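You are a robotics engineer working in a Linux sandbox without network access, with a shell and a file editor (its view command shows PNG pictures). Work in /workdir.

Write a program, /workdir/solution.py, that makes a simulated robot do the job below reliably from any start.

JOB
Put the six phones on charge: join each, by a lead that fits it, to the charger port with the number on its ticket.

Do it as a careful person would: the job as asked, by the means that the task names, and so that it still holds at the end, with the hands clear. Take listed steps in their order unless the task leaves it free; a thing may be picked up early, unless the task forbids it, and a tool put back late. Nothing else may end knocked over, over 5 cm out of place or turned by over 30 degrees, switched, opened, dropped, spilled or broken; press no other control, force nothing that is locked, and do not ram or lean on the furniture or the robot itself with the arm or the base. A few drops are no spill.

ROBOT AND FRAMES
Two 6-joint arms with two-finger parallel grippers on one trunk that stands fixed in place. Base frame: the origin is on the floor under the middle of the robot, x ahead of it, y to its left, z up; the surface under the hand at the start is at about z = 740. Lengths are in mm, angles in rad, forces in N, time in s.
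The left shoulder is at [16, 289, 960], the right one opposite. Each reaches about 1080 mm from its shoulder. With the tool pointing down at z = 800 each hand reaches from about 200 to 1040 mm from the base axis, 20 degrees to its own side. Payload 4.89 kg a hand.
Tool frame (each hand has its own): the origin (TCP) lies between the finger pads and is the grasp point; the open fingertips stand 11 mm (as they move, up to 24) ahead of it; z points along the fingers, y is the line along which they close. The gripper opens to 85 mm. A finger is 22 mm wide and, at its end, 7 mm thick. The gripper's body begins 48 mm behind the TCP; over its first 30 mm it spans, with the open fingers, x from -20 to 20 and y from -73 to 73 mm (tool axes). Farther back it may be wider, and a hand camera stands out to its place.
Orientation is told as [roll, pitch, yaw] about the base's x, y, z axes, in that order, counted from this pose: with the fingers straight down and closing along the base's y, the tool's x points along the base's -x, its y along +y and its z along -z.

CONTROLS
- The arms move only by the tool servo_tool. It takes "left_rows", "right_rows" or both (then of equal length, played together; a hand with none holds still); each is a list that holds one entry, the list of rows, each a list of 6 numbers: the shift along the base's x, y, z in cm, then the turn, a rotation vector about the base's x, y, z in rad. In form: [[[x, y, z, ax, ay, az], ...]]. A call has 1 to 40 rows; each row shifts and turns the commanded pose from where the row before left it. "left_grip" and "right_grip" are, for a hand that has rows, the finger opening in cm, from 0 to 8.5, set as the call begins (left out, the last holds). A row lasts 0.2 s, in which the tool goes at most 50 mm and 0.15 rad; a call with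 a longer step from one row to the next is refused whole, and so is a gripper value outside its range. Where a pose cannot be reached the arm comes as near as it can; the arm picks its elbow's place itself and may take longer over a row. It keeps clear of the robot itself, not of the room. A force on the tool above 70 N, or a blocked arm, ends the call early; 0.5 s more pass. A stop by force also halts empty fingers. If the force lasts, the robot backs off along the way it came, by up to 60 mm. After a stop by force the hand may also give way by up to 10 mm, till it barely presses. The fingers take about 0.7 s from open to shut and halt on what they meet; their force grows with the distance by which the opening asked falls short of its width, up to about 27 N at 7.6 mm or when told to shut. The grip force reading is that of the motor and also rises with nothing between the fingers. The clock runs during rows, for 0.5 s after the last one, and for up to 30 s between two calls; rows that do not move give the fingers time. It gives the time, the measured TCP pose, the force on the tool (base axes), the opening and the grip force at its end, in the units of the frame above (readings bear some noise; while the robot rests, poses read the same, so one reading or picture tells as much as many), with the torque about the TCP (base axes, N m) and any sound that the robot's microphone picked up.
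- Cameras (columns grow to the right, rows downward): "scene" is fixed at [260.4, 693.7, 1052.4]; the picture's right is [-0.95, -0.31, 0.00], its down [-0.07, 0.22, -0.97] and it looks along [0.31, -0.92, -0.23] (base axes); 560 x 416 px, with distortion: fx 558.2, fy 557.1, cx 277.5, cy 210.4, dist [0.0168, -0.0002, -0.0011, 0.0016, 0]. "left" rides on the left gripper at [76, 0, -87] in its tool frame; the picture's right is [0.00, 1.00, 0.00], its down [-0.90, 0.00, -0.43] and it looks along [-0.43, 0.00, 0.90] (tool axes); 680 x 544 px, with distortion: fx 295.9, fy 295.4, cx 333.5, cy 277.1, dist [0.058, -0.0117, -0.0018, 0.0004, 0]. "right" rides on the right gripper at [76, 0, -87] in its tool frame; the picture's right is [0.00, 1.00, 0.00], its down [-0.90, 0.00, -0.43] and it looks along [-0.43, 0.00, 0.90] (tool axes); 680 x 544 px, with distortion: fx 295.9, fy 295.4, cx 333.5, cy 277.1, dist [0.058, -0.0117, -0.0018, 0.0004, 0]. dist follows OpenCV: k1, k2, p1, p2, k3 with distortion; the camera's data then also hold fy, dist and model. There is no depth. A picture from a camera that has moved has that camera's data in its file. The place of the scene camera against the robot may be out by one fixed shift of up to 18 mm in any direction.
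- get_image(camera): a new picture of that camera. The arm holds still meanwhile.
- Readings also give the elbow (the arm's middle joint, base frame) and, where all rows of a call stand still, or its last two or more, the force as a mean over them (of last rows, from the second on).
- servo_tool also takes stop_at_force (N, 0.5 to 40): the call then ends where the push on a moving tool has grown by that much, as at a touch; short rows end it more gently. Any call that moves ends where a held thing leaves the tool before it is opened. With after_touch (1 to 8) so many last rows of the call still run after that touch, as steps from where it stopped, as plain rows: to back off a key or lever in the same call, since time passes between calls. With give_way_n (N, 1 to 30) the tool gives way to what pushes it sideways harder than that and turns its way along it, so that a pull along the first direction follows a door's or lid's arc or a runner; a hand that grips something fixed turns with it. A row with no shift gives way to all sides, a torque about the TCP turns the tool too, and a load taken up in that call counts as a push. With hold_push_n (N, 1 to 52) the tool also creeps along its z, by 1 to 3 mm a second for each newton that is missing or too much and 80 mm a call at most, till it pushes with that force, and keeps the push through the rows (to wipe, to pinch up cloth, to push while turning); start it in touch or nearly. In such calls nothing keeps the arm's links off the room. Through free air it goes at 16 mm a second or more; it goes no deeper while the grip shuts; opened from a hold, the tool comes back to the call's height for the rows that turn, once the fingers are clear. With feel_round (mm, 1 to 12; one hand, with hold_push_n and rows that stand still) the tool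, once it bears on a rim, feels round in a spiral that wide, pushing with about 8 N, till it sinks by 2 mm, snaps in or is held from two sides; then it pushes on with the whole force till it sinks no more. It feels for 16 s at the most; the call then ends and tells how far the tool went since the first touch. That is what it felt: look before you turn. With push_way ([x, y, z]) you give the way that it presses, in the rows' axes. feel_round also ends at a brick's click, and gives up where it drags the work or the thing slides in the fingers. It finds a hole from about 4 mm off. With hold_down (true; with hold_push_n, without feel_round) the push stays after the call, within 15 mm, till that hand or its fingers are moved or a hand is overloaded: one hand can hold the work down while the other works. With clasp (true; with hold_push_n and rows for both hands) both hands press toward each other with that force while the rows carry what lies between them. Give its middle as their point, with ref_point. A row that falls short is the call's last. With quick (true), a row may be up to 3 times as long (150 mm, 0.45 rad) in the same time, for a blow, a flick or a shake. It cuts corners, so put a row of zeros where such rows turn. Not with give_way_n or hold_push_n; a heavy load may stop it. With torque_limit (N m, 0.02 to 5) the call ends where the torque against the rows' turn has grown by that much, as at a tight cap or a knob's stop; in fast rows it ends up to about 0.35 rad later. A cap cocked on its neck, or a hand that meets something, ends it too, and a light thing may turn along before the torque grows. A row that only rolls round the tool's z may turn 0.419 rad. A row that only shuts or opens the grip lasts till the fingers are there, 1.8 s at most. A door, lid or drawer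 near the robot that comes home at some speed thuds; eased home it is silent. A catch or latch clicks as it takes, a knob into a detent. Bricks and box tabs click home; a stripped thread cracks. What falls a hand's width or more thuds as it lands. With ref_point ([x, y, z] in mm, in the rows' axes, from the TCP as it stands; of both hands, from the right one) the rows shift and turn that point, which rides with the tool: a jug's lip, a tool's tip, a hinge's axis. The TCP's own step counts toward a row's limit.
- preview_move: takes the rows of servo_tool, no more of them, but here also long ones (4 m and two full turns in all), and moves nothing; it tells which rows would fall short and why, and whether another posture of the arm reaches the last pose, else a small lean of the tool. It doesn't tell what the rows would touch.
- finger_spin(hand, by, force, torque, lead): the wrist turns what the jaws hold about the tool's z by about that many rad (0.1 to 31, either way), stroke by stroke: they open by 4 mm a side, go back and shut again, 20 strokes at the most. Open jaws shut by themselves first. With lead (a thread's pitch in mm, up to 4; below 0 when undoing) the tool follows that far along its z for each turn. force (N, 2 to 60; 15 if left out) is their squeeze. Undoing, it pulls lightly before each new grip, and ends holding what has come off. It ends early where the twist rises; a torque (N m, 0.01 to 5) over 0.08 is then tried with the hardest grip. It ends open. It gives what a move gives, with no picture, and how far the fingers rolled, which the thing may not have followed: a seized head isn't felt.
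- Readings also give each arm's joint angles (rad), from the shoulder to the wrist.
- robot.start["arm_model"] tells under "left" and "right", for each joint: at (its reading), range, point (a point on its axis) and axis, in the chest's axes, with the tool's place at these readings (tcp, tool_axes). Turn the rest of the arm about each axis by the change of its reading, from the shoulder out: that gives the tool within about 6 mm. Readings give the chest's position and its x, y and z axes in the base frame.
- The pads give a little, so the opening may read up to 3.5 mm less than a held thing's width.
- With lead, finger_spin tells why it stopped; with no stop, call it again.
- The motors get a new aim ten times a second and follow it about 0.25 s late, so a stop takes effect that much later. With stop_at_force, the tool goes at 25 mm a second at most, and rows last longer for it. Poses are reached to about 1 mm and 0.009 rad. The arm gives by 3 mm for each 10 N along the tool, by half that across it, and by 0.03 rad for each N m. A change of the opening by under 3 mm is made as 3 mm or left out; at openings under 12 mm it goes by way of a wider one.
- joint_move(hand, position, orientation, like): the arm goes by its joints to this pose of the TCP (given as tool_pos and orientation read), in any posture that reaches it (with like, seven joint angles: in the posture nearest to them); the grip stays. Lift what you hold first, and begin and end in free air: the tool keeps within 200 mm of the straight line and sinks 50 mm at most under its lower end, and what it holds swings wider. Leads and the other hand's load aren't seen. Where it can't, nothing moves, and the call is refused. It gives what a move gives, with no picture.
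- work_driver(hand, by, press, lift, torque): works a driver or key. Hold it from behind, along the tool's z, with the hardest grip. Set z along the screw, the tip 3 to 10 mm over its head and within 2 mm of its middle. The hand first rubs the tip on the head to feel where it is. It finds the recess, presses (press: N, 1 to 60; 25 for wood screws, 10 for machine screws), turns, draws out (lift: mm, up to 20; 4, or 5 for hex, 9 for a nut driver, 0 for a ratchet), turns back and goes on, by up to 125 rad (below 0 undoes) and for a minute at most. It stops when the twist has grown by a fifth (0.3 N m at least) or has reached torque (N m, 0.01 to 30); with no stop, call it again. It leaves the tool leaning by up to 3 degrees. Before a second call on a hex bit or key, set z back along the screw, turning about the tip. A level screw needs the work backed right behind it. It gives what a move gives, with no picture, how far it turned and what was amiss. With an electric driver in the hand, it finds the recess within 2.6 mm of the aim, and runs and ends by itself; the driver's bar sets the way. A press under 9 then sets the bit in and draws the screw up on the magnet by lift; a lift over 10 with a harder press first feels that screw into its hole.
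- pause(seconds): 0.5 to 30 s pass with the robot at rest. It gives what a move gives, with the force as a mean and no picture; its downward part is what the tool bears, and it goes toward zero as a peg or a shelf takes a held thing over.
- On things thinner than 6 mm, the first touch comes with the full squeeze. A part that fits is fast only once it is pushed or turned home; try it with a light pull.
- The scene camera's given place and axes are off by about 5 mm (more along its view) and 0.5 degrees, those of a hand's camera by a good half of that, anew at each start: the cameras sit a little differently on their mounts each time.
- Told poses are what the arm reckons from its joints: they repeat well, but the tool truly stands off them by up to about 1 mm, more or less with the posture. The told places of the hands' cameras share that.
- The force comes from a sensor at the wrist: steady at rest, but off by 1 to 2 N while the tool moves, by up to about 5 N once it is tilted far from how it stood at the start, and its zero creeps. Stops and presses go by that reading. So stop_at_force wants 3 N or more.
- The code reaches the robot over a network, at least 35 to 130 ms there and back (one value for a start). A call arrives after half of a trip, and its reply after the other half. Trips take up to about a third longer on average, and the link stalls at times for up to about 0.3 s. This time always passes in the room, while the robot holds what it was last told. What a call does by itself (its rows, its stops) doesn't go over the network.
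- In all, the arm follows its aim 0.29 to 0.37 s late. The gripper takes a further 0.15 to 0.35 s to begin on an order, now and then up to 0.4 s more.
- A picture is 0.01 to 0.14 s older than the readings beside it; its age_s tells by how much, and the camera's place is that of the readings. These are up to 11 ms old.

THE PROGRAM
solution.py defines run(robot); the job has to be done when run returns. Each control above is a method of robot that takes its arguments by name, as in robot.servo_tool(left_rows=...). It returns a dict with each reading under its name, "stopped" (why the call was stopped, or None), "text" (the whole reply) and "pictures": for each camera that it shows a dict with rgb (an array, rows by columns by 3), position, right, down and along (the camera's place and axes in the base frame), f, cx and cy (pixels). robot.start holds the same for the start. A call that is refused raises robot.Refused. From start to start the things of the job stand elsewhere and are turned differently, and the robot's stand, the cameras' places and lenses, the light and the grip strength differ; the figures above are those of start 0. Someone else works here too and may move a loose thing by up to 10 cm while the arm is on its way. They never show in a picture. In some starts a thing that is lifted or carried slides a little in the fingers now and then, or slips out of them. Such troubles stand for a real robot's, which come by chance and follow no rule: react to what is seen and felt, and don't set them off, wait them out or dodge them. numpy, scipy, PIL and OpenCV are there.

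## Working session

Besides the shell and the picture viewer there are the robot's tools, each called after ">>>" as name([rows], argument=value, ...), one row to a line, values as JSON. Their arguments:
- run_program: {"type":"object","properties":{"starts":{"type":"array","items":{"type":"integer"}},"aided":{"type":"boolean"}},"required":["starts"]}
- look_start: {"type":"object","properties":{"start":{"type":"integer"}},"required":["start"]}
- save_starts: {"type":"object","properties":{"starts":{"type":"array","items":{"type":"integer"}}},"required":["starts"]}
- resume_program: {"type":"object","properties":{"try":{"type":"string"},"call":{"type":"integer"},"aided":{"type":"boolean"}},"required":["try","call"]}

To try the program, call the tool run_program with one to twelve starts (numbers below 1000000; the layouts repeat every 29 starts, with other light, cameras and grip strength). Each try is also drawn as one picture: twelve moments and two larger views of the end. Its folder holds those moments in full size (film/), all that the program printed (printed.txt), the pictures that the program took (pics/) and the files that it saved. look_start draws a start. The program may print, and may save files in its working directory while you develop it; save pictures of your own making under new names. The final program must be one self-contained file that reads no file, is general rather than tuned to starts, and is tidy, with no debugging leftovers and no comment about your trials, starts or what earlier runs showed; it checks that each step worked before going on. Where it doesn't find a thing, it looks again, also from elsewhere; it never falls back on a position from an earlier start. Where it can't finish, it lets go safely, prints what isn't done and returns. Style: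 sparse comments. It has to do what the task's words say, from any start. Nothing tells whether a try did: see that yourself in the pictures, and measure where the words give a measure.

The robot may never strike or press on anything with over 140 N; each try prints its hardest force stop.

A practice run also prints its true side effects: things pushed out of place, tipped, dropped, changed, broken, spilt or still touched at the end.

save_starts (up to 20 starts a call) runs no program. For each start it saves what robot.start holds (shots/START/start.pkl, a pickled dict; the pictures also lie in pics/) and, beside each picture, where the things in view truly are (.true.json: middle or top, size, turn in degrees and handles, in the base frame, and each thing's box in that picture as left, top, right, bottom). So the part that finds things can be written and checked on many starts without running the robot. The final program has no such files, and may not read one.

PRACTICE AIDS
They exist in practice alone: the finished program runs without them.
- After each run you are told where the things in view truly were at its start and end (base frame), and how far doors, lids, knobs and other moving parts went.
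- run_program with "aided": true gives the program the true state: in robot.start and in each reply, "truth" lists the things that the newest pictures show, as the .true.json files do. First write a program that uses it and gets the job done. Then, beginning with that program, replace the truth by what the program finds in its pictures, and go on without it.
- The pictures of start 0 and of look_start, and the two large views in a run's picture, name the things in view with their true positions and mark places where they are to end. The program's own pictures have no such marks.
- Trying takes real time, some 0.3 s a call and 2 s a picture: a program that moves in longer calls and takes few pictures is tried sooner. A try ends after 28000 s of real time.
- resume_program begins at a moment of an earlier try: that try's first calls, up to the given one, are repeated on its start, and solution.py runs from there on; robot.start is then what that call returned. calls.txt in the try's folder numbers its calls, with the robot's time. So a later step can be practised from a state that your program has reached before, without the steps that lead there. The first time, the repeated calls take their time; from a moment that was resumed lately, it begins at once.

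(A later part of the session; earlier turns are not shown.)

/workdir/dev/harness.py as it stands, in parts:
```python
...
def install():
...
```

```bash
s=s.replace("for socket in (link.phone, link.port)]","for socket in link.sockets]").replace("TABLE + 32]","TABLE + SOCKET_HEIGHT]")
open('job.py','w').write(s)
s=open('harness.py').read()
s=s.replace("{np.degrees(x.heading):.0f}d s{x.score:.2f}","{np.degrees(x.heading):.0f}d{f' up{x.pose[3]:.1f} t{np.degrees(x.tilt):.0f}' if x.pose[3:].any() else ''} s{x.score:.2f}")
s=s.replace("{show(x.small)}{show(x.wide)}","{show(x.plugs[0])}{show(x.plugs[1])}").replace("for p in (l.small, l.wide)","for p in l.plugs")
s=s.replace("round(j.trouble(link, lead), 1))","[round(float(j.trouble(link, lead, e)), 1) for e in (0, 1) if not lead.plugs[e].socket])").replace("for link, lead in j.allot():","for link, lead in (j.allot() if not all(l.done for l in j.links) else []):")
s=s.replace("if k != 'charts'","if k not in ('charts', 'robot')")
a=s.index("def install"); b=s.index("def run(")
s=s[:a]+'''def truth_near(p):
    T = [t for t in STATE.get('truth', []) if 'plug' in t['name']]
    if not T: return ''
    t = min(T, key=lambda t: np.linalg.norm(t['centre'] - p)); return f"TRUE {t['name'][:5]} {t['centre']} {t.get('yaw', 0) + 90:.0f}d t{90 - t.get('tilt', 0)}"
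def install():
    spy(job.Job, 'survey', after=surveyed)
    spy(job.Job, 'plug_in', before=True, after=lambda *a: None)
    spy(job.Job, 'measure'); spy(job.Job, 'shift', after=lambda r, j, lead, end, *a: note('shift ->', show(lead.plugs[end])))
    spy(job.Job, 'close_look', after=lambda r, *a: note('close', show(r[0]), truth_near(r[0].middle)))
    spy(job.Job, 'press', after=lambda r, j, s: note('press', show(s), s.colour, s.firm))
    spy(job, 'take', after=lambda r, h, g: note('take', h.side, show(g), '-> table', round(r, 2), 'width', h.opening))
    spy(job, 'insert')
    plain = skills.push
    def push(hand, *a):
        if hand.opening < 18 and STATE.get('shot') != STATE.get('takes'): STATE['shot'] = STATE.get('takes'); hand.look()
        return plain(hand, *a)
    skills.push = push
    taking = job.take
    def take(*a): STATE['takes'] = STATE.get('takes', 0) + 1; return taking(*a)
    job.take = take
'''+s[b:]
open('harness.py','w').write(s)
E
cat > t9.py <<'E'
from data import *
from data import load as load0
import job, harness, time
from job import *
from harness import show
ims=[]
for s in sorted(RUNS):
    V,H,st=load0(s); face,yc=layout(s); j=Job.__new__(Job); j.hands=j.left,j.right=H['left'],H['right']; j.face,j.middle=face-.7,yc; j.right.wall=yc-520; j.leads=[]; j.charts={}; j.links=[]
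    for k,y,kind in ((2,315,'flat'),(4,230,'round'),(1,148,'flat'),(3,-148,'flat'),(6,-230,'round'),(5,-315,'flat')):
        l=Link(k,Socket(yc+y,(kind,)),Socket(yc+105-30*k,('wide',))); j.links.append(l)
        for so in l.sockets: so.places={h:np.array([face-.7,so.y,772]) for h in j.hands if j.serves(h,so)}
    t0=time.time(); j.take_stock({j.left:[V['far'][0],V['near'][0]],j.right:[V['far'][1],V['near'][1]]}); t1=time.time()
    A=j.allot(); print(s,len(j.plugs),' '.join(f"{l.number}:m{d.margin:.0f} {min(p.score for p in d.plugs):.2f} [{j.trouble(l,d,0):.1f} {j.trouble(l,d,1):.1f}]" for l,d in A),round(t1-t0,1),round(time.time()-t1,1))
    if s==1:
        l,d=A[3]; t0=time.time(); p=d.plugs[1]; print(show(p),show(j.free_spot(j.right,Grip(p.point(-24),p.heading,5,0),d,1,l.port)),time.time()-t0)
        v=V['close'][0]; T=[t for t in st['truth'] if 'plug' in t['name']][0]; x,y=T['centre'][:2]; c=Chart([v],x-90,x+90,y-90,y+90,.5); t0=time.time(); print(show(j.locate(min(j.plugs,key=lambda p:np.linalg.norm(p.middle-T['centre'])),[c,j.charts[j.left],c])),T,time.time()-t0)
E
python t9.py
```

```text
0 12 2:m40 0.81 [0.5 3.7] 4:m27 0.54 [0.3 3.4] 1:m22 0.88 [0.2 0.1] 3:m22 0.74 [1.2 0.1] 6:m27 0.50 [1.3 0.3] 5:m40 0.68 [0.4 2.2] 3.6 0.1
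1 13 2:m40 0.81 [0.5 3.3] 4:m40 0.69 [0.2 2.6] 1:m40 0.54 [1.1 0.8] 3:m40 0.83 [0.9 0.9] 6:m40 0.76 [0.8 1.1] 5:m40 0.85 [1.2 3.8] 4.2 0.1
<w.wide 744.7,-66.4 -17d s0.83> (19.57 grip([701.7 -19.4] -1d w5 p0) <w.wide 725.7,-19.7 -1d s1.00>) 0.2781381607055664
<w.wide 713.2,229.4 29d s0.82> {'name': 'wide plug', 'centre': [713.0, 229.0, 744.0], 'size': [16.0, 9.0, 44.0], 'yaw': -60.0, 'tilt': 90, 'foot_top_z': [740.0, 749.0]} 0.5628077983856201
2 12 2:m40 0.83 [0.5 3.2] 4:m40 0.60 [0.3 1.8] 1:m36 0.85 [0.3 0.0] 3:m36 0.81 [2.0 1.1] 6:m40 0.59 [0.9 1.0] 5:m40 0.85 [0.5 2.8] 3.3 0.1
3 12 2:m40 0.78 [0.5 2.1] 4:m40 0.71 [1.2 1.4] 1:m40 0.65 [0.8 1.5] 3:m40 0.65 [1.2 1.2] 6:m40 0.65 [1.1 1.1] 5:m40 0.60 [0.6 4.2] 3.2 0.1
4 12 2:m40 0.81 [0.5 4.5] 4:m40 0.77 [0.3 2.8] 1:m33 0.78 [1.2 1.1] 3:m33 0.85 [1.4 0.0] 6:m40 0.67 [0.3 0.2] 5:m40 0.68 [0.7 3.3] 3.5 0.1
5 12 2:m40 0.87 [0.8 3.8] 4:m40 0.78 [0.8 3.2] 1:m40 0.89 [0.3 0.1] 3:m40 0.71 [2.0 1.1] 6:m40 0.63 [1.6 0.8] 5:m40 0.84 [0.5 3.1] 3.7 0.1
6 12 2:m40 0.73 [0.9 6.6] 4:m40 0.63 [0.5 1.4] 1:m40 0.83 [0.5 0.1] 3:m40 0.83 [0.5 0.2] 6:m40 0.81 [0.3 0.5] 5:m40 0.84 [0.5 4.6] 3.4 0.1
7 12 2:m40 0.80 [0.6 3.6] 4:m40 0.58 [0.4 3.5] 1:m40 0.80 [0.1 0.0] 3:m40 0.83 [0.3 1.1] 6:m40 0.64 [0.4 1.1] 5:m40 0.82 [0.5 3.3] 3.1 0.1
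8 12 2:m40 0.88 [0.5 4.6] 4:m40 0.78 [0.4 2.5] 1:m10 0.86 [0.3 0.1] 3:m10 0.84 [0.8 0.1] 6:m40 0.67 [0.3 1.0] 5:m40 0.80 [0.5 4.4] 2.8 0.0
9 13 2:m40 0.77 [0.5 3.1] 4:m40 0.69 [0.6 3.7] 1:m40 0.84 [0.1 0.0] 3:m40 0.85 [1.1 0.7] 6:m40 0.67 [0.3 1.4] 5:m40 0.89 [0.5 3.9] 3.2 0.0
10 13 2:m40 0.82 [0.5 4.3] 4:m40 0.65 [0.3 2.0] 1:m40 0.78 [1.7 0.1] 3:m40 0.78 [0.1 1.5] 6:m28 0.51 [1.9 1.0] 5:m40 0.86 [0.4 3.4] 3.5 0.1
11 12 2:m40 0.74 [0.5 2.4] 4:m40 0.59 [0.6 2.5] 1:m40 0.85 [1.1 0.9] 3:m40 0.83 [0.7 0.4] 6:m40 0.57 [0.5 0.2] 5:m40 0.88 [0.5 3.5] 2.6 0.0
12 12 2:m40 0.84 [0.5 2.7] 4:m40 0.77 [0.3 1.8] 1:m40 0.85 [1.3 0.8] 3:m40 0.71 [1.0 0.1] 6:m40 0.70 [0.7 1.0] 5:m40 0.82 [0.9 5.9] 2.8 0.1
13 12 2:m40 0.69 [1.1 4.9] 4:m40 0.58 [0.4 3.3] 1:m30 0.65 [0.3 0.1] 3:m30 0.80 [1.1 0.4] 6:m40 0.70 [0.4 0.2] 5:m40 0.78 [0.5 3.1] 3.8 0.1
22 12 2:m40 0.87 [0.5 4.4] 4:m40 0.68 [0.4 2.7] 1:m40 0.91 [0.1 0.1] 3:m40 0.79 [0.3 0.5] 6:m40 0.72 [0.3 1.1] 5:m40 0.82 [0.7 5.3] 3.7 0.1
25 12 2:m40 0.83 [0.4 2.4] 4:m40 0.72 [0.6 0.5] 1:m40 0.84 [0.9 0.2] 3:m40 0.78 [0.8 1.1] 6:m40 0.71 [0.3 0.9] 5:m40 0.78 [0.5 4.2] 3.7 0.1
```

```bash
cd /workdir; cat solution.py; ls runs | tail -4; cd dev; python -c "import harness; harness.install(); print('ok')"; python -m pyflakes job.py 2>/dev/null | grep -v "may be undefined" | head; free -m | head -2
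```

```text
import sys
sys.path.insert(0,'/workdir/dev')
from harness import run
015_start9
016_start13
016_start3
016_start8
ok
               total        used        free      shared  buff/cache   available
Mem:            3984         387        3533          13         284        3596
```

>>> run_program(starts=[0,1,2,3,4,5,6,8,9,10,12,13], aided=true)

```text
start 0: the program ran to its end; ended at 1123 s after 630 calls; force stops 0; side effects: none; picture: runs/017_start0/film.png
truly, at the start (base frame, mm): white charging lead middle [518.0, 188.0, 742.0]; wide plug middle [620.0, 176.0, 744.0], turned -82.0 degrees; small flat plug middle [612.0, 228.0, 744.0], turned -82.0 degrees; black charging lead middle [567.0, 97.0, 742.0]; wide plug middle [666.0, 68.0, 744.0], turned -92.0 degrees; round pin plug middle [670.0, 120.0, 744.0], turned -92.0 degrees; white charging lead middle [506.0, -86.0, 742.0]; wide plug middle [605.0, -63.0, 744.0], turned -62.0 degrees; small flat plug middle [582.0, -14.0, 744.0], turned -61.0 degrees; white charging lead middle [481.0, -106.0, 744.0]; wide plug middle [590.0, -120.0, 745.0], turned -107.0 degrees; small flat plug middle [556.0, -162.0, 744.0], turned -106.0 degrees; black charging lead middle [530.0, -173.0, 744.0]; wide plug middle [628.0, -191.0, 744.0], turned -112.0 degrees; round pin plug middle [611.0, -240.0, 744.0], turned -112.0 degrees; white charging lead middle [541.0, -376.0, 742.0]
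truly, at the end (base frame, mm): white charging lead middle [595.0, 60.0, 765.0]; wide plug middle [665.0, -75.0, 772.0], turned -90.0 degrees; small flat plug middle [664.0, 194.0, 772.0], turned -90.0 degrees; black charging lead middle [586.0, -12.0, 762.0]; wide plug middle [665.0, -135.0, 772.0], turned -92.0 degrees; round pin plug middle [668.0, 110.0, 772.0], turned -90.0 degrees; white charging lead middle [567.0, -11.0, 755.0]; wide plug middle [665.0, -45.0, 772.0], turned -90.0 degrees; small flat plug middle [664.0, 28.0, 772.0], turned -90.0 degrees; white charging lead middle [572.0, -184.0, 755.0]; wide plug middle [665.0, -105.0, 772.0], turned -90.0 degrees; small flat plug middle [664.0, -267.0, 772.0], turned -90.0 degrees; black charging lead middle [573.0, -262.0, 755.0]; wide plug middle [665.0, -195.0, 772.0], turned -90.0 degrees; round pin plug middle [668.0, -349.0, 772.0], turned -90.0 degrees; white charging lead middle [598.0, -300.0, 760.0]
calls 630 real 1978 cpu 82

start 1: the program ran to its end; ended at 682 s after 425 calls; force stops 0; side effects: none; picture: runs/017_start1/film.png
truly, at the start (base frame, mm): white charging lead middle [613.0, 202.0, 742.0]; wide plug middle [713.0, 229.0, 744.0], turned -60.0 degrees; small flat plug middle [686.0, 274.0, 744.0], turned -60.0 degrees; black charging lead middle [545.0, 80.0, 742.0]; wide plug middle [642.0, 44.0, 744.0], turned -96.0 degrees; round pin plug middle [650.0, 95.0, 744.0], turned -96.0 degrees; white charging lead middle [575.0, -73.0, 742.0]; wide plug middle [677.0, -68.0, 744.0], turned -72.0 degrees; small flat plug middle [660.0, -19.0, 744.0], turned -72.0 degrees; white charging lead middle [644.0, -100.0, 744.0]; wide plug middle [745.0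, -67.0, 744.0], turned -107.0 degrees; small flat plug middle [729.0, -116.0, 744.0], turned -107.0 degrees; black charging lead middle [621.0, -322.0, 742.0]; wide plug middle [702.0, -259.0, 744.0], turned -67.0 degrees; round pin plug middle [724.0, -306.0, 744.0], turned -67.0 degrees; white charging lead middle [515.0, -362.0, 743.0]
truly, at the end (base frame, mm): white charging lead middle [693.0, 107.0, 761.0]; wide plug middle [765.0, -25.0, 772.0], turned -90.0 degrees; small flat plug middle [763.0, 242.0, 772.0], turned -82.0 degrees; black charging lead middle [687.0, 38.0, 760.0]; wide plug middle [765.0, -84.0, 772.0], turned -92.0 degrees; round pin plug middle [768.0, 161.0, 772.0], turned -90.0 degrees; white charging lead middle [667.0, 40.0, 756.0]; wide plug middle [765.0, 5.0, 772.0], turned -90.0 degrees; small flat plug middle [763.0, 79.0, 772.0], turned -90.0 degrees; white charging lead middle [677.0, -152.0, 756.0]; wide plug middle [765.0, -55.0, 772.0], turned -90.0 degrees; small flat plug middle [764.0, -217.0, 772.0], turned -90.0 degrees; black charging lead middle [674.0, -236.0, 755.0]; wide plug middle [765.0, -145.0, 772.0], turned -89.0 degrees; round pin plug middle [768.0, -301.0, 772.0], turned -89.0 degrees; white charging lead middle [697.0, -248.0, 765.0]
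calls 425 real 1484 cpu 77

start 2: the program ran to its end; ended at 747 s after 466 calls; force stops 0; side effects: none; picture: runs/017_start2/film.png
truly, at the start (base frame, mm): white charging lead middle [542.0, 241.0, 742.0]; wide plug middle [610.0, 164.0, 744.0], turned -124.0 degrees; small flat plug middle [638.0, 208.0, 744.0], turned -124.0 degrees; black charging lead middle [668.0, 53.0, 742.0]; wide plug middle [771.0, 42.0, 744.0], turned -82.0 degrees; round pin plug middle [765.0, 94.0, 744.0], turned -82.0 degrees; white charging lead middle [603.0, -109.0, 742.0]; wide plug middle [706.0, -104.0, 744.0], turned -72.0 degrees; small flat plug middle [689.0, -54.0, 744.0], turned -72.0 degrees; white charging lead middle [572.0, -193.0, 742.0]; wide plug middle [671.0, -164.0, 744.0], turned -89.0 degrees; small flat plug middle [670.0, -216.0, 744.0], turned -89.0 degrees; black charging lead middle [647.0, -245.0, 742.0]; wide plug middle [750.0, -221.0, 744.0], turned -119.0 degrees; round pin plug middle [727.0, -267.0, 744.0], turned -119.0 degrees; white charging lead middle [620.0, -465.0, 742.0]
truly, at the end (base frame, mm): white charging lead middle [542.0, 241.0, 742.0]; wide plug middle [610.0, 164.0, 744.0], turned -124.0 degrees; small flat plug middle [638.0, 208.0, 744.0], turned -124.0 degrees; black charging lead middle [669.0, 67.0, 749.0]; wide plug middle [770.0, 42.0, 744.0], turned -83.0 degrees; round pin plug middle [766.0, 111.0, 772.0], turned -91.0 degrees; white charging lead middle [655.0, -46.0, 750.0]; wide plug middle [765.0, -46.0, 772.0], turned -88.0 degrees; small flat plug middle [735.0, -50.0, 744.0], turned -110.0 degrees; white charging lead middle [672.0, -186.0, 756.0]; wide plug middle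 [765.0, -105.0, 772.0], turned -90.0 degrees; small flat plug middle [763.0, -268.0, 772.0], turned -90.0 degrees; black charging lead middle [679.0, -294.0, 756.0]; wide plug middle [765.0, -195.0, 772.0], turned -89.0 degrees; round pin plug middle [768.0, -350.0, 772.0], turned -90.0 degrees; white charging lead middle [692.0, -296.0, 763.0]
Phone 2 is not on charge.
Phone 4 is not on charge.
Phone 1 is not on charge.
calls 466 real 1393 cpu 104

start 3: the program ran to its end; ended at 945 s after 541 calls; force stops 0; side effects: none; picture: runs/017_start3/film.png
truly, at the start (base frame, mm): white charging lead middle [693.0, 150.0, 742.0]; wide plug middle [793.0, 125.0, 744.0], turned -90.0 degrees; small flat plug middle [791.0, 177.0, 744.0], turned -89.0 degrees; black charging lead middle [688.0, 3.0, 742.0]; wide plug middle [780.0, -42.0, 744.0], turned -101.0 degrees; round pin plug middle [793.0, 9.0, 744.0], turned -101.0 degrees; white charging lead middle [619.0, -107.0, 742.0]; wide plug middle [721.0, -97.0, 744.0], turned -70.0 degrees; small flat plug middle [702.0, -48.0, 744.0], turned -70.0 degrees; white charging lead middle [703.0, -168.0, 742.0]; wide plug middle [802.0, -143.0, 744.0], turned -91.0 degrees; small flat plug middle [800.0, -195.0, 744.0], turned -91.0 degrees; black charging lead middle [607.0, -316.0, 742.0]; wide plug middle [686.0, -250.0, 744.0], turned -65.0 degrees; round pin plug middle [710.0, -296.0, 744.0], turned -65.0 degrees; white charging lead middle [724.0, -359.0, 742.0]
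truly, at the end (base frame, mm): white charging lead middle [745.0, 60.0, 763.0]; wide plug middle [815.0, -75.0, 772.0], turned -92.0 degrees; small flat plug middle [814.0, 195.0, 772.0], turned -89.0 degrees; black charging lead middle [736.0, -10.0, 763.0]; wide plug middle [815.0, -135.0, 772.0], turned -90.0 degrees; round pin plug middle [817.0, 109.0, 772.0], turned -88.0 degrees; white charging lead middle [716.0, -12.0, 757.0]; wide plug middle [815.0, -45.0, 772.0], turned -90.0 degrees; small flat plug middle [814.0, 28.0, 772.0], turned -90.0 degrees; white charging lead middle [723.0, -187.0, 755.0]; wide plug middle [815.0, -105.0, 772.0], turned -90.0 degrees; small flat plug middle [814.0, -267.0, 772.0], turned -90.0 degrees; black charging lead middle [722.0, -274.0, 755.0]; wide plug middle [815.0, -195.0, 772.0], turned -90.0 degrees; round pin plug middle [818.0, -350.0, 772.0], turned -90.0 degrees; white charging lead middle [745.0, -302.0, 764.0]
calls 541 real 1728 cpu 87

start 4: the program ran to its end; ended at 1427 s after 785 calls; force stops 0; side effects: none; picture: runs/017_start4/film.png
truly, at the start (base frame, mm): white charging lead middle [565.0, 253.0, 742.0]; wide plug middle [660.0, 214.0, 744.0], turned -98.0 degrees; small flat plug middle [666.0, 265.0, 744.0], turned -98.0 degrees; black charging lead middle [540.0, 79.0, 742.0]; wide plug middle [643.0, 74.0, 744.0], turned -78.0 degrees; round pin plug middle [634.0, 126.0, 744.0], turned -78.0 degrees; white charging lead middle [613.0, 26.0, 744.0]; wide plug middle [701.0, -2.0, 744.0], turned -110.0 degrees; small flat plug middle [718.0, 47.0, 744.0], turned -110.0 degrees; white charging lead middle [631.0, -44.0, 742.0]; wide plug middle [732.0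, -56.0, 744.0], turned -111.0 degrees; small flat plug middle [712.0, -104.0, 744.0], turned -111.0 degrees; black charging lead middle [553.0, -161.0, 742.0]; wide plug middle [654.0, -143.0, 744.0], turned -94.0 degrees; round pin plug middle [652.0, -195.0, 744.0], turned -94.0 degrees; white charging lead middle [646.0, -415.0, 742.0]
truly, at the end (base frame, mm): white charging lead middle [695.0, 110.0, 765.0]; wide plug middle [765.0, -25.0, 772.0], turned -90.0 degrees; small flat plug middle [764.0, 244.0, 772.0], turned -90.0 degrees; black charging lead middle [686.0, 38.0, 761.0]; wide plug middle [765.0, -85.0, 772.0], turned -90.0 degrees; round pin plug middle [768.0, 160.0, 772.0], turned -89.0 degrees; white charging lead middle [674.0, 14.0, 756.0]; wide plug middle [765.0, 5.0, 772.0], turned -90.0 degrees; small flat plug middle [764.0, 78.0, 772.0], turned -90.0 degrees; white charging lead middle [723.0, -224.0, 765.0]; wide plug middle [763.0, -60.0, 771.0], turned -73.0 degrees; small flat plug middle [764.0, -383.0, 772.0], turned -94.0 degrees; black charging lead middle [668.0, -229.0, 755.0]; wide plug middle [752.0, -131.0, 750.0], turned -72.0 degrees; round pin plug middle [768.0, -299.0, 772.0], turned -91.0 degrees; white charging lead middle [691.0, -149.0, 765.0]
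Phone 3 is not on charge.
calls 785 real 2478 cpu 103

start 5: the program ran to its end; ended at 588 s after 382 calls; force stops 0; side effects: none; picture: runs/017_start5/film.png
truly, at the start (base frame, mm): white charging lead middle [404.0, 198.0, 742.0]; wide plug middle [506.0, 185.0, 744.0], turned -83.0 degrees; small flat plug middle [498.0, 236.0, 744.0], turned -83.0 degrees; black charging lead middle [496.0, 169.0, 743.0]; wide plug middle [582.0, 113.0, 744.0], turned -108.0 degrees; round pin plug middle [601.0, 162.0, 744.0], turned -108.0 degrees; white charging lead middle [483.0, 53.0, 742.0]; wide plug middle [555.0, -21.0, 744.0], turned -121.0 degrees; small flat plug middle [581.0, 24.0, 744.0], turned -121.0 degrees; white charging lead middle [553.0, -140.0, 742.0]; wide plug middle [650.0, -105.0, 744.0], turned -85.0 degrees; small flat plug middle [653.0, -157.0, 744.0], turned -85.0 degrees; black charging lead middle [425.0, -171.0, 743.0]; wide plug middle [522.0, -137.0, 745.0], turned -86.0 degrees; round pin plug middle [528.0, -191.0, 744.0], turned -86.0 degrees; white charging lead middle [506.0, -335.0, 742.0]
truly, at the end (base frame, mm): white charging lead middle [595.0, 111.0, 766.0]; wide plug middle [665.0, -25.0, 772.0], turned -90.0 degrees; small flat plug middle [663.0, 246.0, 772.0], turned -90.0 degrees; black charging lead middle [586.0, 37.0, 763.0]; wide plug middle [665.0, -85.0, 772.0], turned -90.0 degrees; round pin plug middle [668.0, 159.0, 772.0], turned -89.0 degrees; white charging lead middle [567.0, 39.0, 756.0]; wide plug middle [665.0, 5.0, 772.0], turned -90.0 degrees; small flat plug middle [663.0, 77.0, 772.0], turned -90.0 degrees; white charging lead middle [572.0, -135.0, 755.0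]; wide plug middle [665.0, -55.0, 772.0], turned -88.0 degrees; small flat plug middle [664.0, -218.0, 772.0], turned -90.0 degrees; black charging lead middle [571.0, -222.0, 755.0]; wide plug middle [665.0, -145.0, 771.0], turned -89.0 degrees; round pin plug middle [668.0, -300.0, 772.0], turned -90.0 degrees; white charging lead middle [596.0, -250.0, 764.0]
calls 382 real 1308 cpu 68

start 6: the program ran to its end; ended at 816 s after 498 calls; force stops 0; side effects: none; picture: runs/017_start6/film.png
truly, at the start (base frame, mm): white charging lead middle [725.0, 306.0, 742.0]; wide plug middle [809.0, 246.0, 744.0], turned -111.0 degrees; small flat plug middle [827.0, 295.0, 744.0], turned -111.0 degrees; black charging lead middle [717.0, 61.0, 743.0]; wide plug middle [820.0, 66.0, 744.0], turned -74.0 degrees; round pin plug middle [807.0, 116.0, 744.0], turned -73.0 degrees; white charging lead middle [698.0, -4.0, 743.0]; wide plug middle [799.0, -23.0, 744.0], turned -87.0 degrees; small flat plug middle [794.0, 29.0, 745.0], turned -86.0 degrees; white charging lead middle [693.0, -110.0, 742.0]; wide plug middle [785.0, -64.0, 744.0], turned -78.0 degrees; small flat plug middle [794.0, -115.0, 744.0], turned -78.0 degrees; black charging lead middle [658.0, -298.0, 742.0]; wide plug middle [740.0, -237.0, 744.0], turned -68.0 degrees; round pin plug middle [762.0, -284.0, 744.0], turned -68.0 degrees; white charging lead middle [621.0, -395.0, 742.0]
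truly, at the end (base frame, mm): white charging lead middle [717.0, -3.0, 757.0]; wide plug middle [814.0, -23.0, 770.0], turned -96.0 degrees; small flat plug middle [806.0, -25.0, 778.0], turned -112.0 degrees; black charging lead middle [719.0, 113.0, 753.0]; wide plug middle [820.0, 71.0, 744.0], turned -93.0 degrees; round pin plug middle [818.0, 161.0, 772.0], turned -90.0 degrees; white charging lead middle [717.0, 36.0, 756.0]; wide plug middle [815.0, 6.0, 772.0], turned -90.0 degrees; small flat plug middle [814.0, 78.0, 772.0], turned -90.0 degrees; white charging lead middle [722.0, -136.0, 755.0]; wide plug middle [815.0, -55.0, 772.0], turned -90.0 degrees; small flat plug middle [814.0, -217.0, 772.0], turned -90.0 degrees; black charging lead middle [722.0, -223.0, 755.0]; wide plug middle [815.0, -145.0, 771.0], turned -90.0 degrees; round pin plug middle [818.0, -300.0, 772.0], turned -90.0 degrees; white charging lead middle [746.0, -249.0, 765.0]
Phone 2 is not on charge.
Phone 4 is not on charge.
Phone 3 is not on charge.
calls 498 real 1641 cpu 73

start 8: the program ran to its end; ended at 624 s after 397 calls; force stops 0; side effects: none; picture: runs/017_start8/film.png
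truly, at the start (base frame, mm): white charging lead middle [515.0, 226.0, 742.0]; wide plug middle [614.0, 196.0, 744.0], turned -93.0 degrees; small flat plug middle [615.0, 248.0, 744.0], turned -93.0 degrees; black charging lead middle [581.0, 142.0, 742.0]; wide plug middle [678.0, 107.0, 744.0], turned -95.0 degrees; round pin plug middle [685.0, 158.0, 744.0], turned -95.0 degrees; white charging lead middle [592.0, -12.0, 743.0]; wide plug middle [695.0, -6.0, 745.0], turned -72.0 degrees; small flat plug middle [678.0, 43.0, 744.0], turned -72.0 degrees; white charging lead middle [603.0, -89.0, 744.0]; wide plug middle [705.0, -88.0, 744.0], turned -105.0 degrees; small flat plug middle [691.0, -138.0, 744.0], turned -105.0 degrees; black charging lead middle [600.0, -198.0, 742.0]; wide plug middle [701.0, -182.0, 744.0], turned -96.0 degrees; round pin plug middle [698.0, -234.0, 744.0], turned -96.0 degrees; white charging lead middle [578.0, -389.0, 742.0]
truly, at the end (base frame, mm): white charging lead middle [695.0, 111.0, 766.0]; wide plug middle [765.0, -25.0, 772.0], turned -90.0 degrees; small flat plug middle [763.0, 245.0, 772.0], turned -90.0 degrees; black charging lead middle [686.0, 37.0, 762.0]; wide plug middle [765.0, -85.0, 772.0], turned -90.0 degrees; round pin plug middle [767.0, 159.0, 772.0], turned -90.0 degrees; white charging lead middle [673.0, 14.0, 756.0]; wide plug middle [765.0, 5.0, 772.0], turned -90.0 degrees; small flat plug middle [764.0, 77.0, 772.0], turned -90.0 degrees; white charging lead middle [680.0, -112.0, 758.0]; wide plug middle [765.0, -55.0, 772.0], turned -90.0 degrees; small flat plug middle [764.0, -218.0, 772.0], turned -90.0 degrees; black charging lead middle [671.0, -224.0, 756.0]; wide plug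 middle [765.0, -145.0, 772.0], turned -90.0 degrees; round pin plug middle [768.0, -300.0, 772.0], turned -90.0 degrees; white charging lead middle [691.0, -240.0, 764.0]
calls 397 real 1218 cpu 68

start 9: the program ran to its end; ended at 1416 s after 796 calls; force stops 0; side effects: none; picture: runs/017_start9/film.png
truly, at the start (base frame, mm): white charging lead middle [431.0, 287.0, 742.0]; wide plug middle [501.0, 212.0, 744.0], turned -122.0 degrees; small flat plug middle [528.0, 256.0, 744.0], turned -122.0 degrees; black charging lead middle [547.0, 165.0, 742.0]; wide plug middle [633.0, 133.0, 744.0], turned -113.0 degrees; round pin plug middle [656.0, 180.0, 744.0], turned -113.0 degrees; white charging lead middle [486.0, -47.0, 742.0]; wide plug middle [589.0, -45.0, 744.0], turned -74.0 degrees; small flat plug middle [574.0, 5.0, 744.0], turned -74.0 degrees; white charging lead middle [475.0, -158.0, 743.0]; wide plug middle [574.0, -114.0, 744.0], turned -79.0 degrees; small flat plug middle [566.0, -151.0, 745.0], turned -69.0 degrees; black charging lead middle [472.0, -187.0, 743.0]; wide plug middle [573.0, -220.0, 744.0], turned -120.0 degrees; round pin plug middle [539.0, -260.0, 744.0], turned -121.0 degrees; white charging lead middle [485.0, -393.0, 742.0]
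truly, at the end (base frame, mm): white charging lead middle [595.0, 110.0, 763.0]; wide plug middle [665.0, -25.0, 772.0], turned -90.0 degrees; small flat plug middle [664.0, 245.0, 772.0], turned -90.0 degrees; black charging lead middle [588.0, 41.0, 763.0]; wide plug middle [665.0, -84.0, 772.0], turned -91.0 degrees; round pin plug middle [668.0, 159.0, 772.0], turned -89.0 degrees; white charging lead middle [567.0, 39.0, 755.0]; wide plug middle [665.0, 5.0, 772.0], turned -90.0 degrees; small flat plug middle [664.0, 78.0, 772.0], turned -90.0 degrees; white charging lead middle [572.0, -136.0, 755.0]; wide plug middle [665.0, -55.0, 772.0], turned -90.0 degrees; small flat plug middle [663.0, -217.0, 772.0], turned -90.0 degrees; black charging lead middle [571.0, -222.0, 756.0]; wide plug middle [665.0, -145.0, 772.0], turned -88.0 degrees; round pin plug middle [668.0, -299.0, 772.0], turned -90.0 degrees; white charging lead middle [596.0, -250.0, 765.0]
calls 796 real 2653 cpu 109

start 10: the program ran to its end; ended at 689 s after 442 calls; force stops 0; side effects: none; picture: runs/017_start10/film.png
truly, at the start (base frame, mm): white charging lead middle [475.0, 251.0, 742.0]; wide plug middle [571.0, 214.0, 744.0], turned -97.0 degrees; small flat plug middle [576.0, 265.0, 744.0], turned -97.0 degrees; black charging lead middle [540.0, 64.0, 742.0]; wide plug middle [643.0, 62.0, 744.0], turned -76.0 degrees; round pin plug middle [634.0, 113.0, 744.0], turned -76.0 degrees; white charging lead middle [540.0, -43.0, 747.0]; wide plug middle [643.0, -38.0, 745.0], turned -70.0 degrees; small flat plug middle [625.0, 11.0, 744.0], turned -70.0 degrees; white charging lead middle [470.0, -56.0, 742.0]; wide plug middle [571.0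, -70.0, 744.0], turned -113.0 degrees; small flat plug middle [550.0, -118.0, 744.0], turned -112.0 degrees; black charging lead middle [556.0, -152.0, 742.0]; wide plug middle [646.0, -100.0, 744.0], turned -111.0 degrees; round pin plug middle [630.0, -149.0, 744.0], turned -111.0 degrees; white charging lead middle [444.0, -373.0, 742.0]
truly, at the end (base frame, mm): white charging lead middle [595.0, 110.0, 767.0]; wide plug middle [665.0, -25.0, 772.0], turned -90.0 degrees; small flat plug middle [664.0, 245.0, 772.0], turned -90.0 degrees; black charging lead middle [585.0, 38.0, 765.0]; wide plug middle [665.0, -84.0, 772.0], turned -92.0 degrees; round pin plug middle [668.0, 159.0, 772.0], turned -89.0 degrees; white charging lead middle [567.0, 39.0, 757.0]; wide plug middle [665.0, 5.0, 772.0], turned -91.0 degrees; small flat plug middle [664.0, 78.0, 772.0], turned -90.0 degrees; white charging lead middle [581.0, -166.0, 762.0]; wide plug middle [665.0, -56.0, 772.0], turned -88.0 degrees; small flat plug middle [662.0, -218.0, 772.0], turned -90.0 degrees; black charging lead middle [589.0, -232.0, 758.0]; wide plug middle [665.0, -145.0, 772.0], turned -90.0 degrees; round pin plug middle [668.0, -299.0, 772.0], turned -91.0 degrees; white charging lead middle [595.0, -255.0, 762.0]
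calls 442 real 1520 cpu 86

start 12: the program ran to its end; ended at 824 s after 464 calls; force stops 0; side effects: none; picture: runs/017_start12/film.png
truly, at the start (base frame, mm): white charging lead middle [630.0, 186.0, 742.0]; wide plug middle [729.0, 156.0, 744.0], turned -92.0 degrees; small flat plug middle [730.0, 208.0, 744.0], turned -92.0 degrees; black charging lead middle [653.0, 48.0, 742.0]; wide plug middle [756.0, 50.0, 744.0], turned -74.0 degrees; round pin plug middle [744.0, 101.0, 744.0], turned -74.0 degrees; white charging lead middle [618.0, -89.0, 742.0]; wide plug middle [710.0, -57.0, 744.0], turned -55.0 degrees; small flat plug middle [702.0, -32.0, 744.0], turned -67.0 degrees; white charging lead middle [706.0, -154.0, 742.0]; wide plug middle [804.0, -180.0, 744.0], turned -120.0 degrees; small flat plug middle [778.0, -225.0, 744.0], turned -120.0 degrees; black charging lead middle [718.0, -352.0, 742.0]; wide plug middle [789.0, -278.0, 744.0], turned -58.0 degrees; round pin plug middle [818.0, -321.0, 744.0], turned -58.0 degrees; white charging lead middle [635.0, -483.0, 742.0]
truly, at the end (base frame, mm): white charging lead middle [745.0, 58.0, 762.0]; wide plug middle [815.0, -75.0, 771.0], turned -90.0 degrees; small flat plug middle [813.0, 195.0, 772.0], turned -90.0 degrees; black charging lead middle [737.0, -13.0, 762.0]; wide plug middle [815.0, -135.0, 772.0], turned -91.0 degrees; round pin plug middle [818.0, 110.0, 770.0], turned -90.0 degrees; white charging lead middle [717.0, -16.0, 756.0]; wide plug middle [815.0, -45.0, 772.0], turned -90.0 degrees; small flat plug middle [813.0, 27.0, 772.0], turned -90.0 degrees; white charging lead middle [722.0, -185.0, 755.0]; wide plug middle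 [815.0, -105.0, 772.0], turned -90.0 degrees; small flat plug middle [814.0, -267.0, 772.0], turned -90.0 degrees; black charging lead middle [722.0, -271.0, 755.0]; wide plug middle [815.0, -195.0, 771.0], turned -90.0 degrees; round pin plug middle [818.0, -350.0, 772.0], turned -90.0 degrees; white charging lead middle [746.0, -300.0, 764.0]
calls 464 real 1496 cpu 62

start 13: the program ran to its end; ended at 567 s after 356 calls; force stops 0; side effects: none; picture: runs/017_start13/film.png
truly, at the start (base frame, mm): white charging lead middle [646.0, 264.0, 742.0]; wide plug middle [726.0, 199.0, 744.0], turned -115.0 degrees; small flat plug middle [746.0, 246.0, 744.0], turned -115.0 degrees; black charging lead middle [649.0, 102.0, 742.0]; wide plug middle [749.0, 76.0, 744.0], turned -90.0 degrees; round pin plug middle [751.0, 128.0, 744.0], turned -90.0 degrees; white charging lead middle [594.0, -63.0, 743.0]; wide plug middle [697.0, -58.0, 744.0], turned -73.0 degrees; small flat plug middle [681.0, -9.0, 744.0], turned -73.0 degrees; white charging lead middle [563.0, -131.0, 743.0]; wide plug middle [663.0, -110.0, 745.0], turned -93.0 degrees; small flat plug middle [660.0, -162.0, 744.0], turned -93.0 degrees; black charging lead middle [601.0, -318.0, 742.0]; wide plug middle [681.0, -255.0, 744.0], turned -66.0 degrees; round pin plug middle [705.0, -301.0, 744.0], turned -66.0 degrees; white charging lead middle [560.0, -415.0, 742.0]
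truly, at the end (base frame, mm): white charging lead middle [695.0, 60.0, 765.0]; wide plug middle [765.0, -75.0, 772.0], turned -90.0 degrees; small flat plug middle [764.0, 195.0, 772.0], turned -90.0 degrees; black charging lead middle [686.0, -14.0, 764.0]; wide plug middle [765.0, -135.0, 772.0], turned -90.0 degrees; round pin plug middle [768.0, 109.0, 772.0], turned -90.0 degrees; white charging lead middle [674.0, -37.0, 757.0]; wide plug middle [765.0, -45.0, 772.0], turned -90.0 degrees; small flat plug middle [763.0, 28.0, 772.0], turned -90.0 degrees; white charging lead middle [679.0, -163.0, 757.0]; wide plug middle [765.0, -106.0, 772.0], turned -89.0 degrees; small flat plug middle [764.0, -268.0, 772.0], turned -90.0 degrees; black charging lead middle [672.0, -274.0, 755.0]; wide plug middle [765.0, -195.0, 772.0], turned -90.0 degrees; round pin plug middle [767.0, -350.0, 772.0], turned -90.0 degrees; white charging lead middle [696.0, -300.0, 765.0]
calls 356 real 1097 cpu 61
```

```bash
cd /workdir; ls; wc -l dev/*.py; cat dev/notes.sh; cat solution.py
```

```text
dev
out
pics
runs
shots
solution.py
start0
   29 dev/base.py
   38 dev/base2.py
   29 dev/cam.py
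  172 dev/chart.py
   39 dev/collect.py
  198 dev/core.py
   23 dev/data.py
   68 dev/fixture.py
   87 dev/harness.py
  437 dev/job.py
   13 dev/mont.py
   52 dev/pads.py
   26 dev/pads2.py
   41 dev/seq.py
   95 dev/skills.py
   18 dev/slide.py
   21 dev/t1.py
   18 dev/t2.py
   13 dev/t3.py
   16 dev/t4.py
   31 dev/t5.py
   25 dev/t6.py
   14 dev/t7.py
   16 dev/t8.py
   16 dev/t9.py
   11 dev/tr.py
   57 dev/tracer.py
    8 dev/v1.py
 1611 total
#!/bin/bash
sed -E 's/(left|right) joints allow a turn[^|]*\|?//; s/stopped in row ([0-9]+).*as was asked.*/touch\1/' /workdir/runs/$1/notes.txt | awk -v a=${2:-0} -v b=${3:-99999} '$1+0>=a && $1+0<=b' | cut -c1-${4:-190}
import sys
sys.path.insert(0,'/workdir/dev')
from harness import run
```

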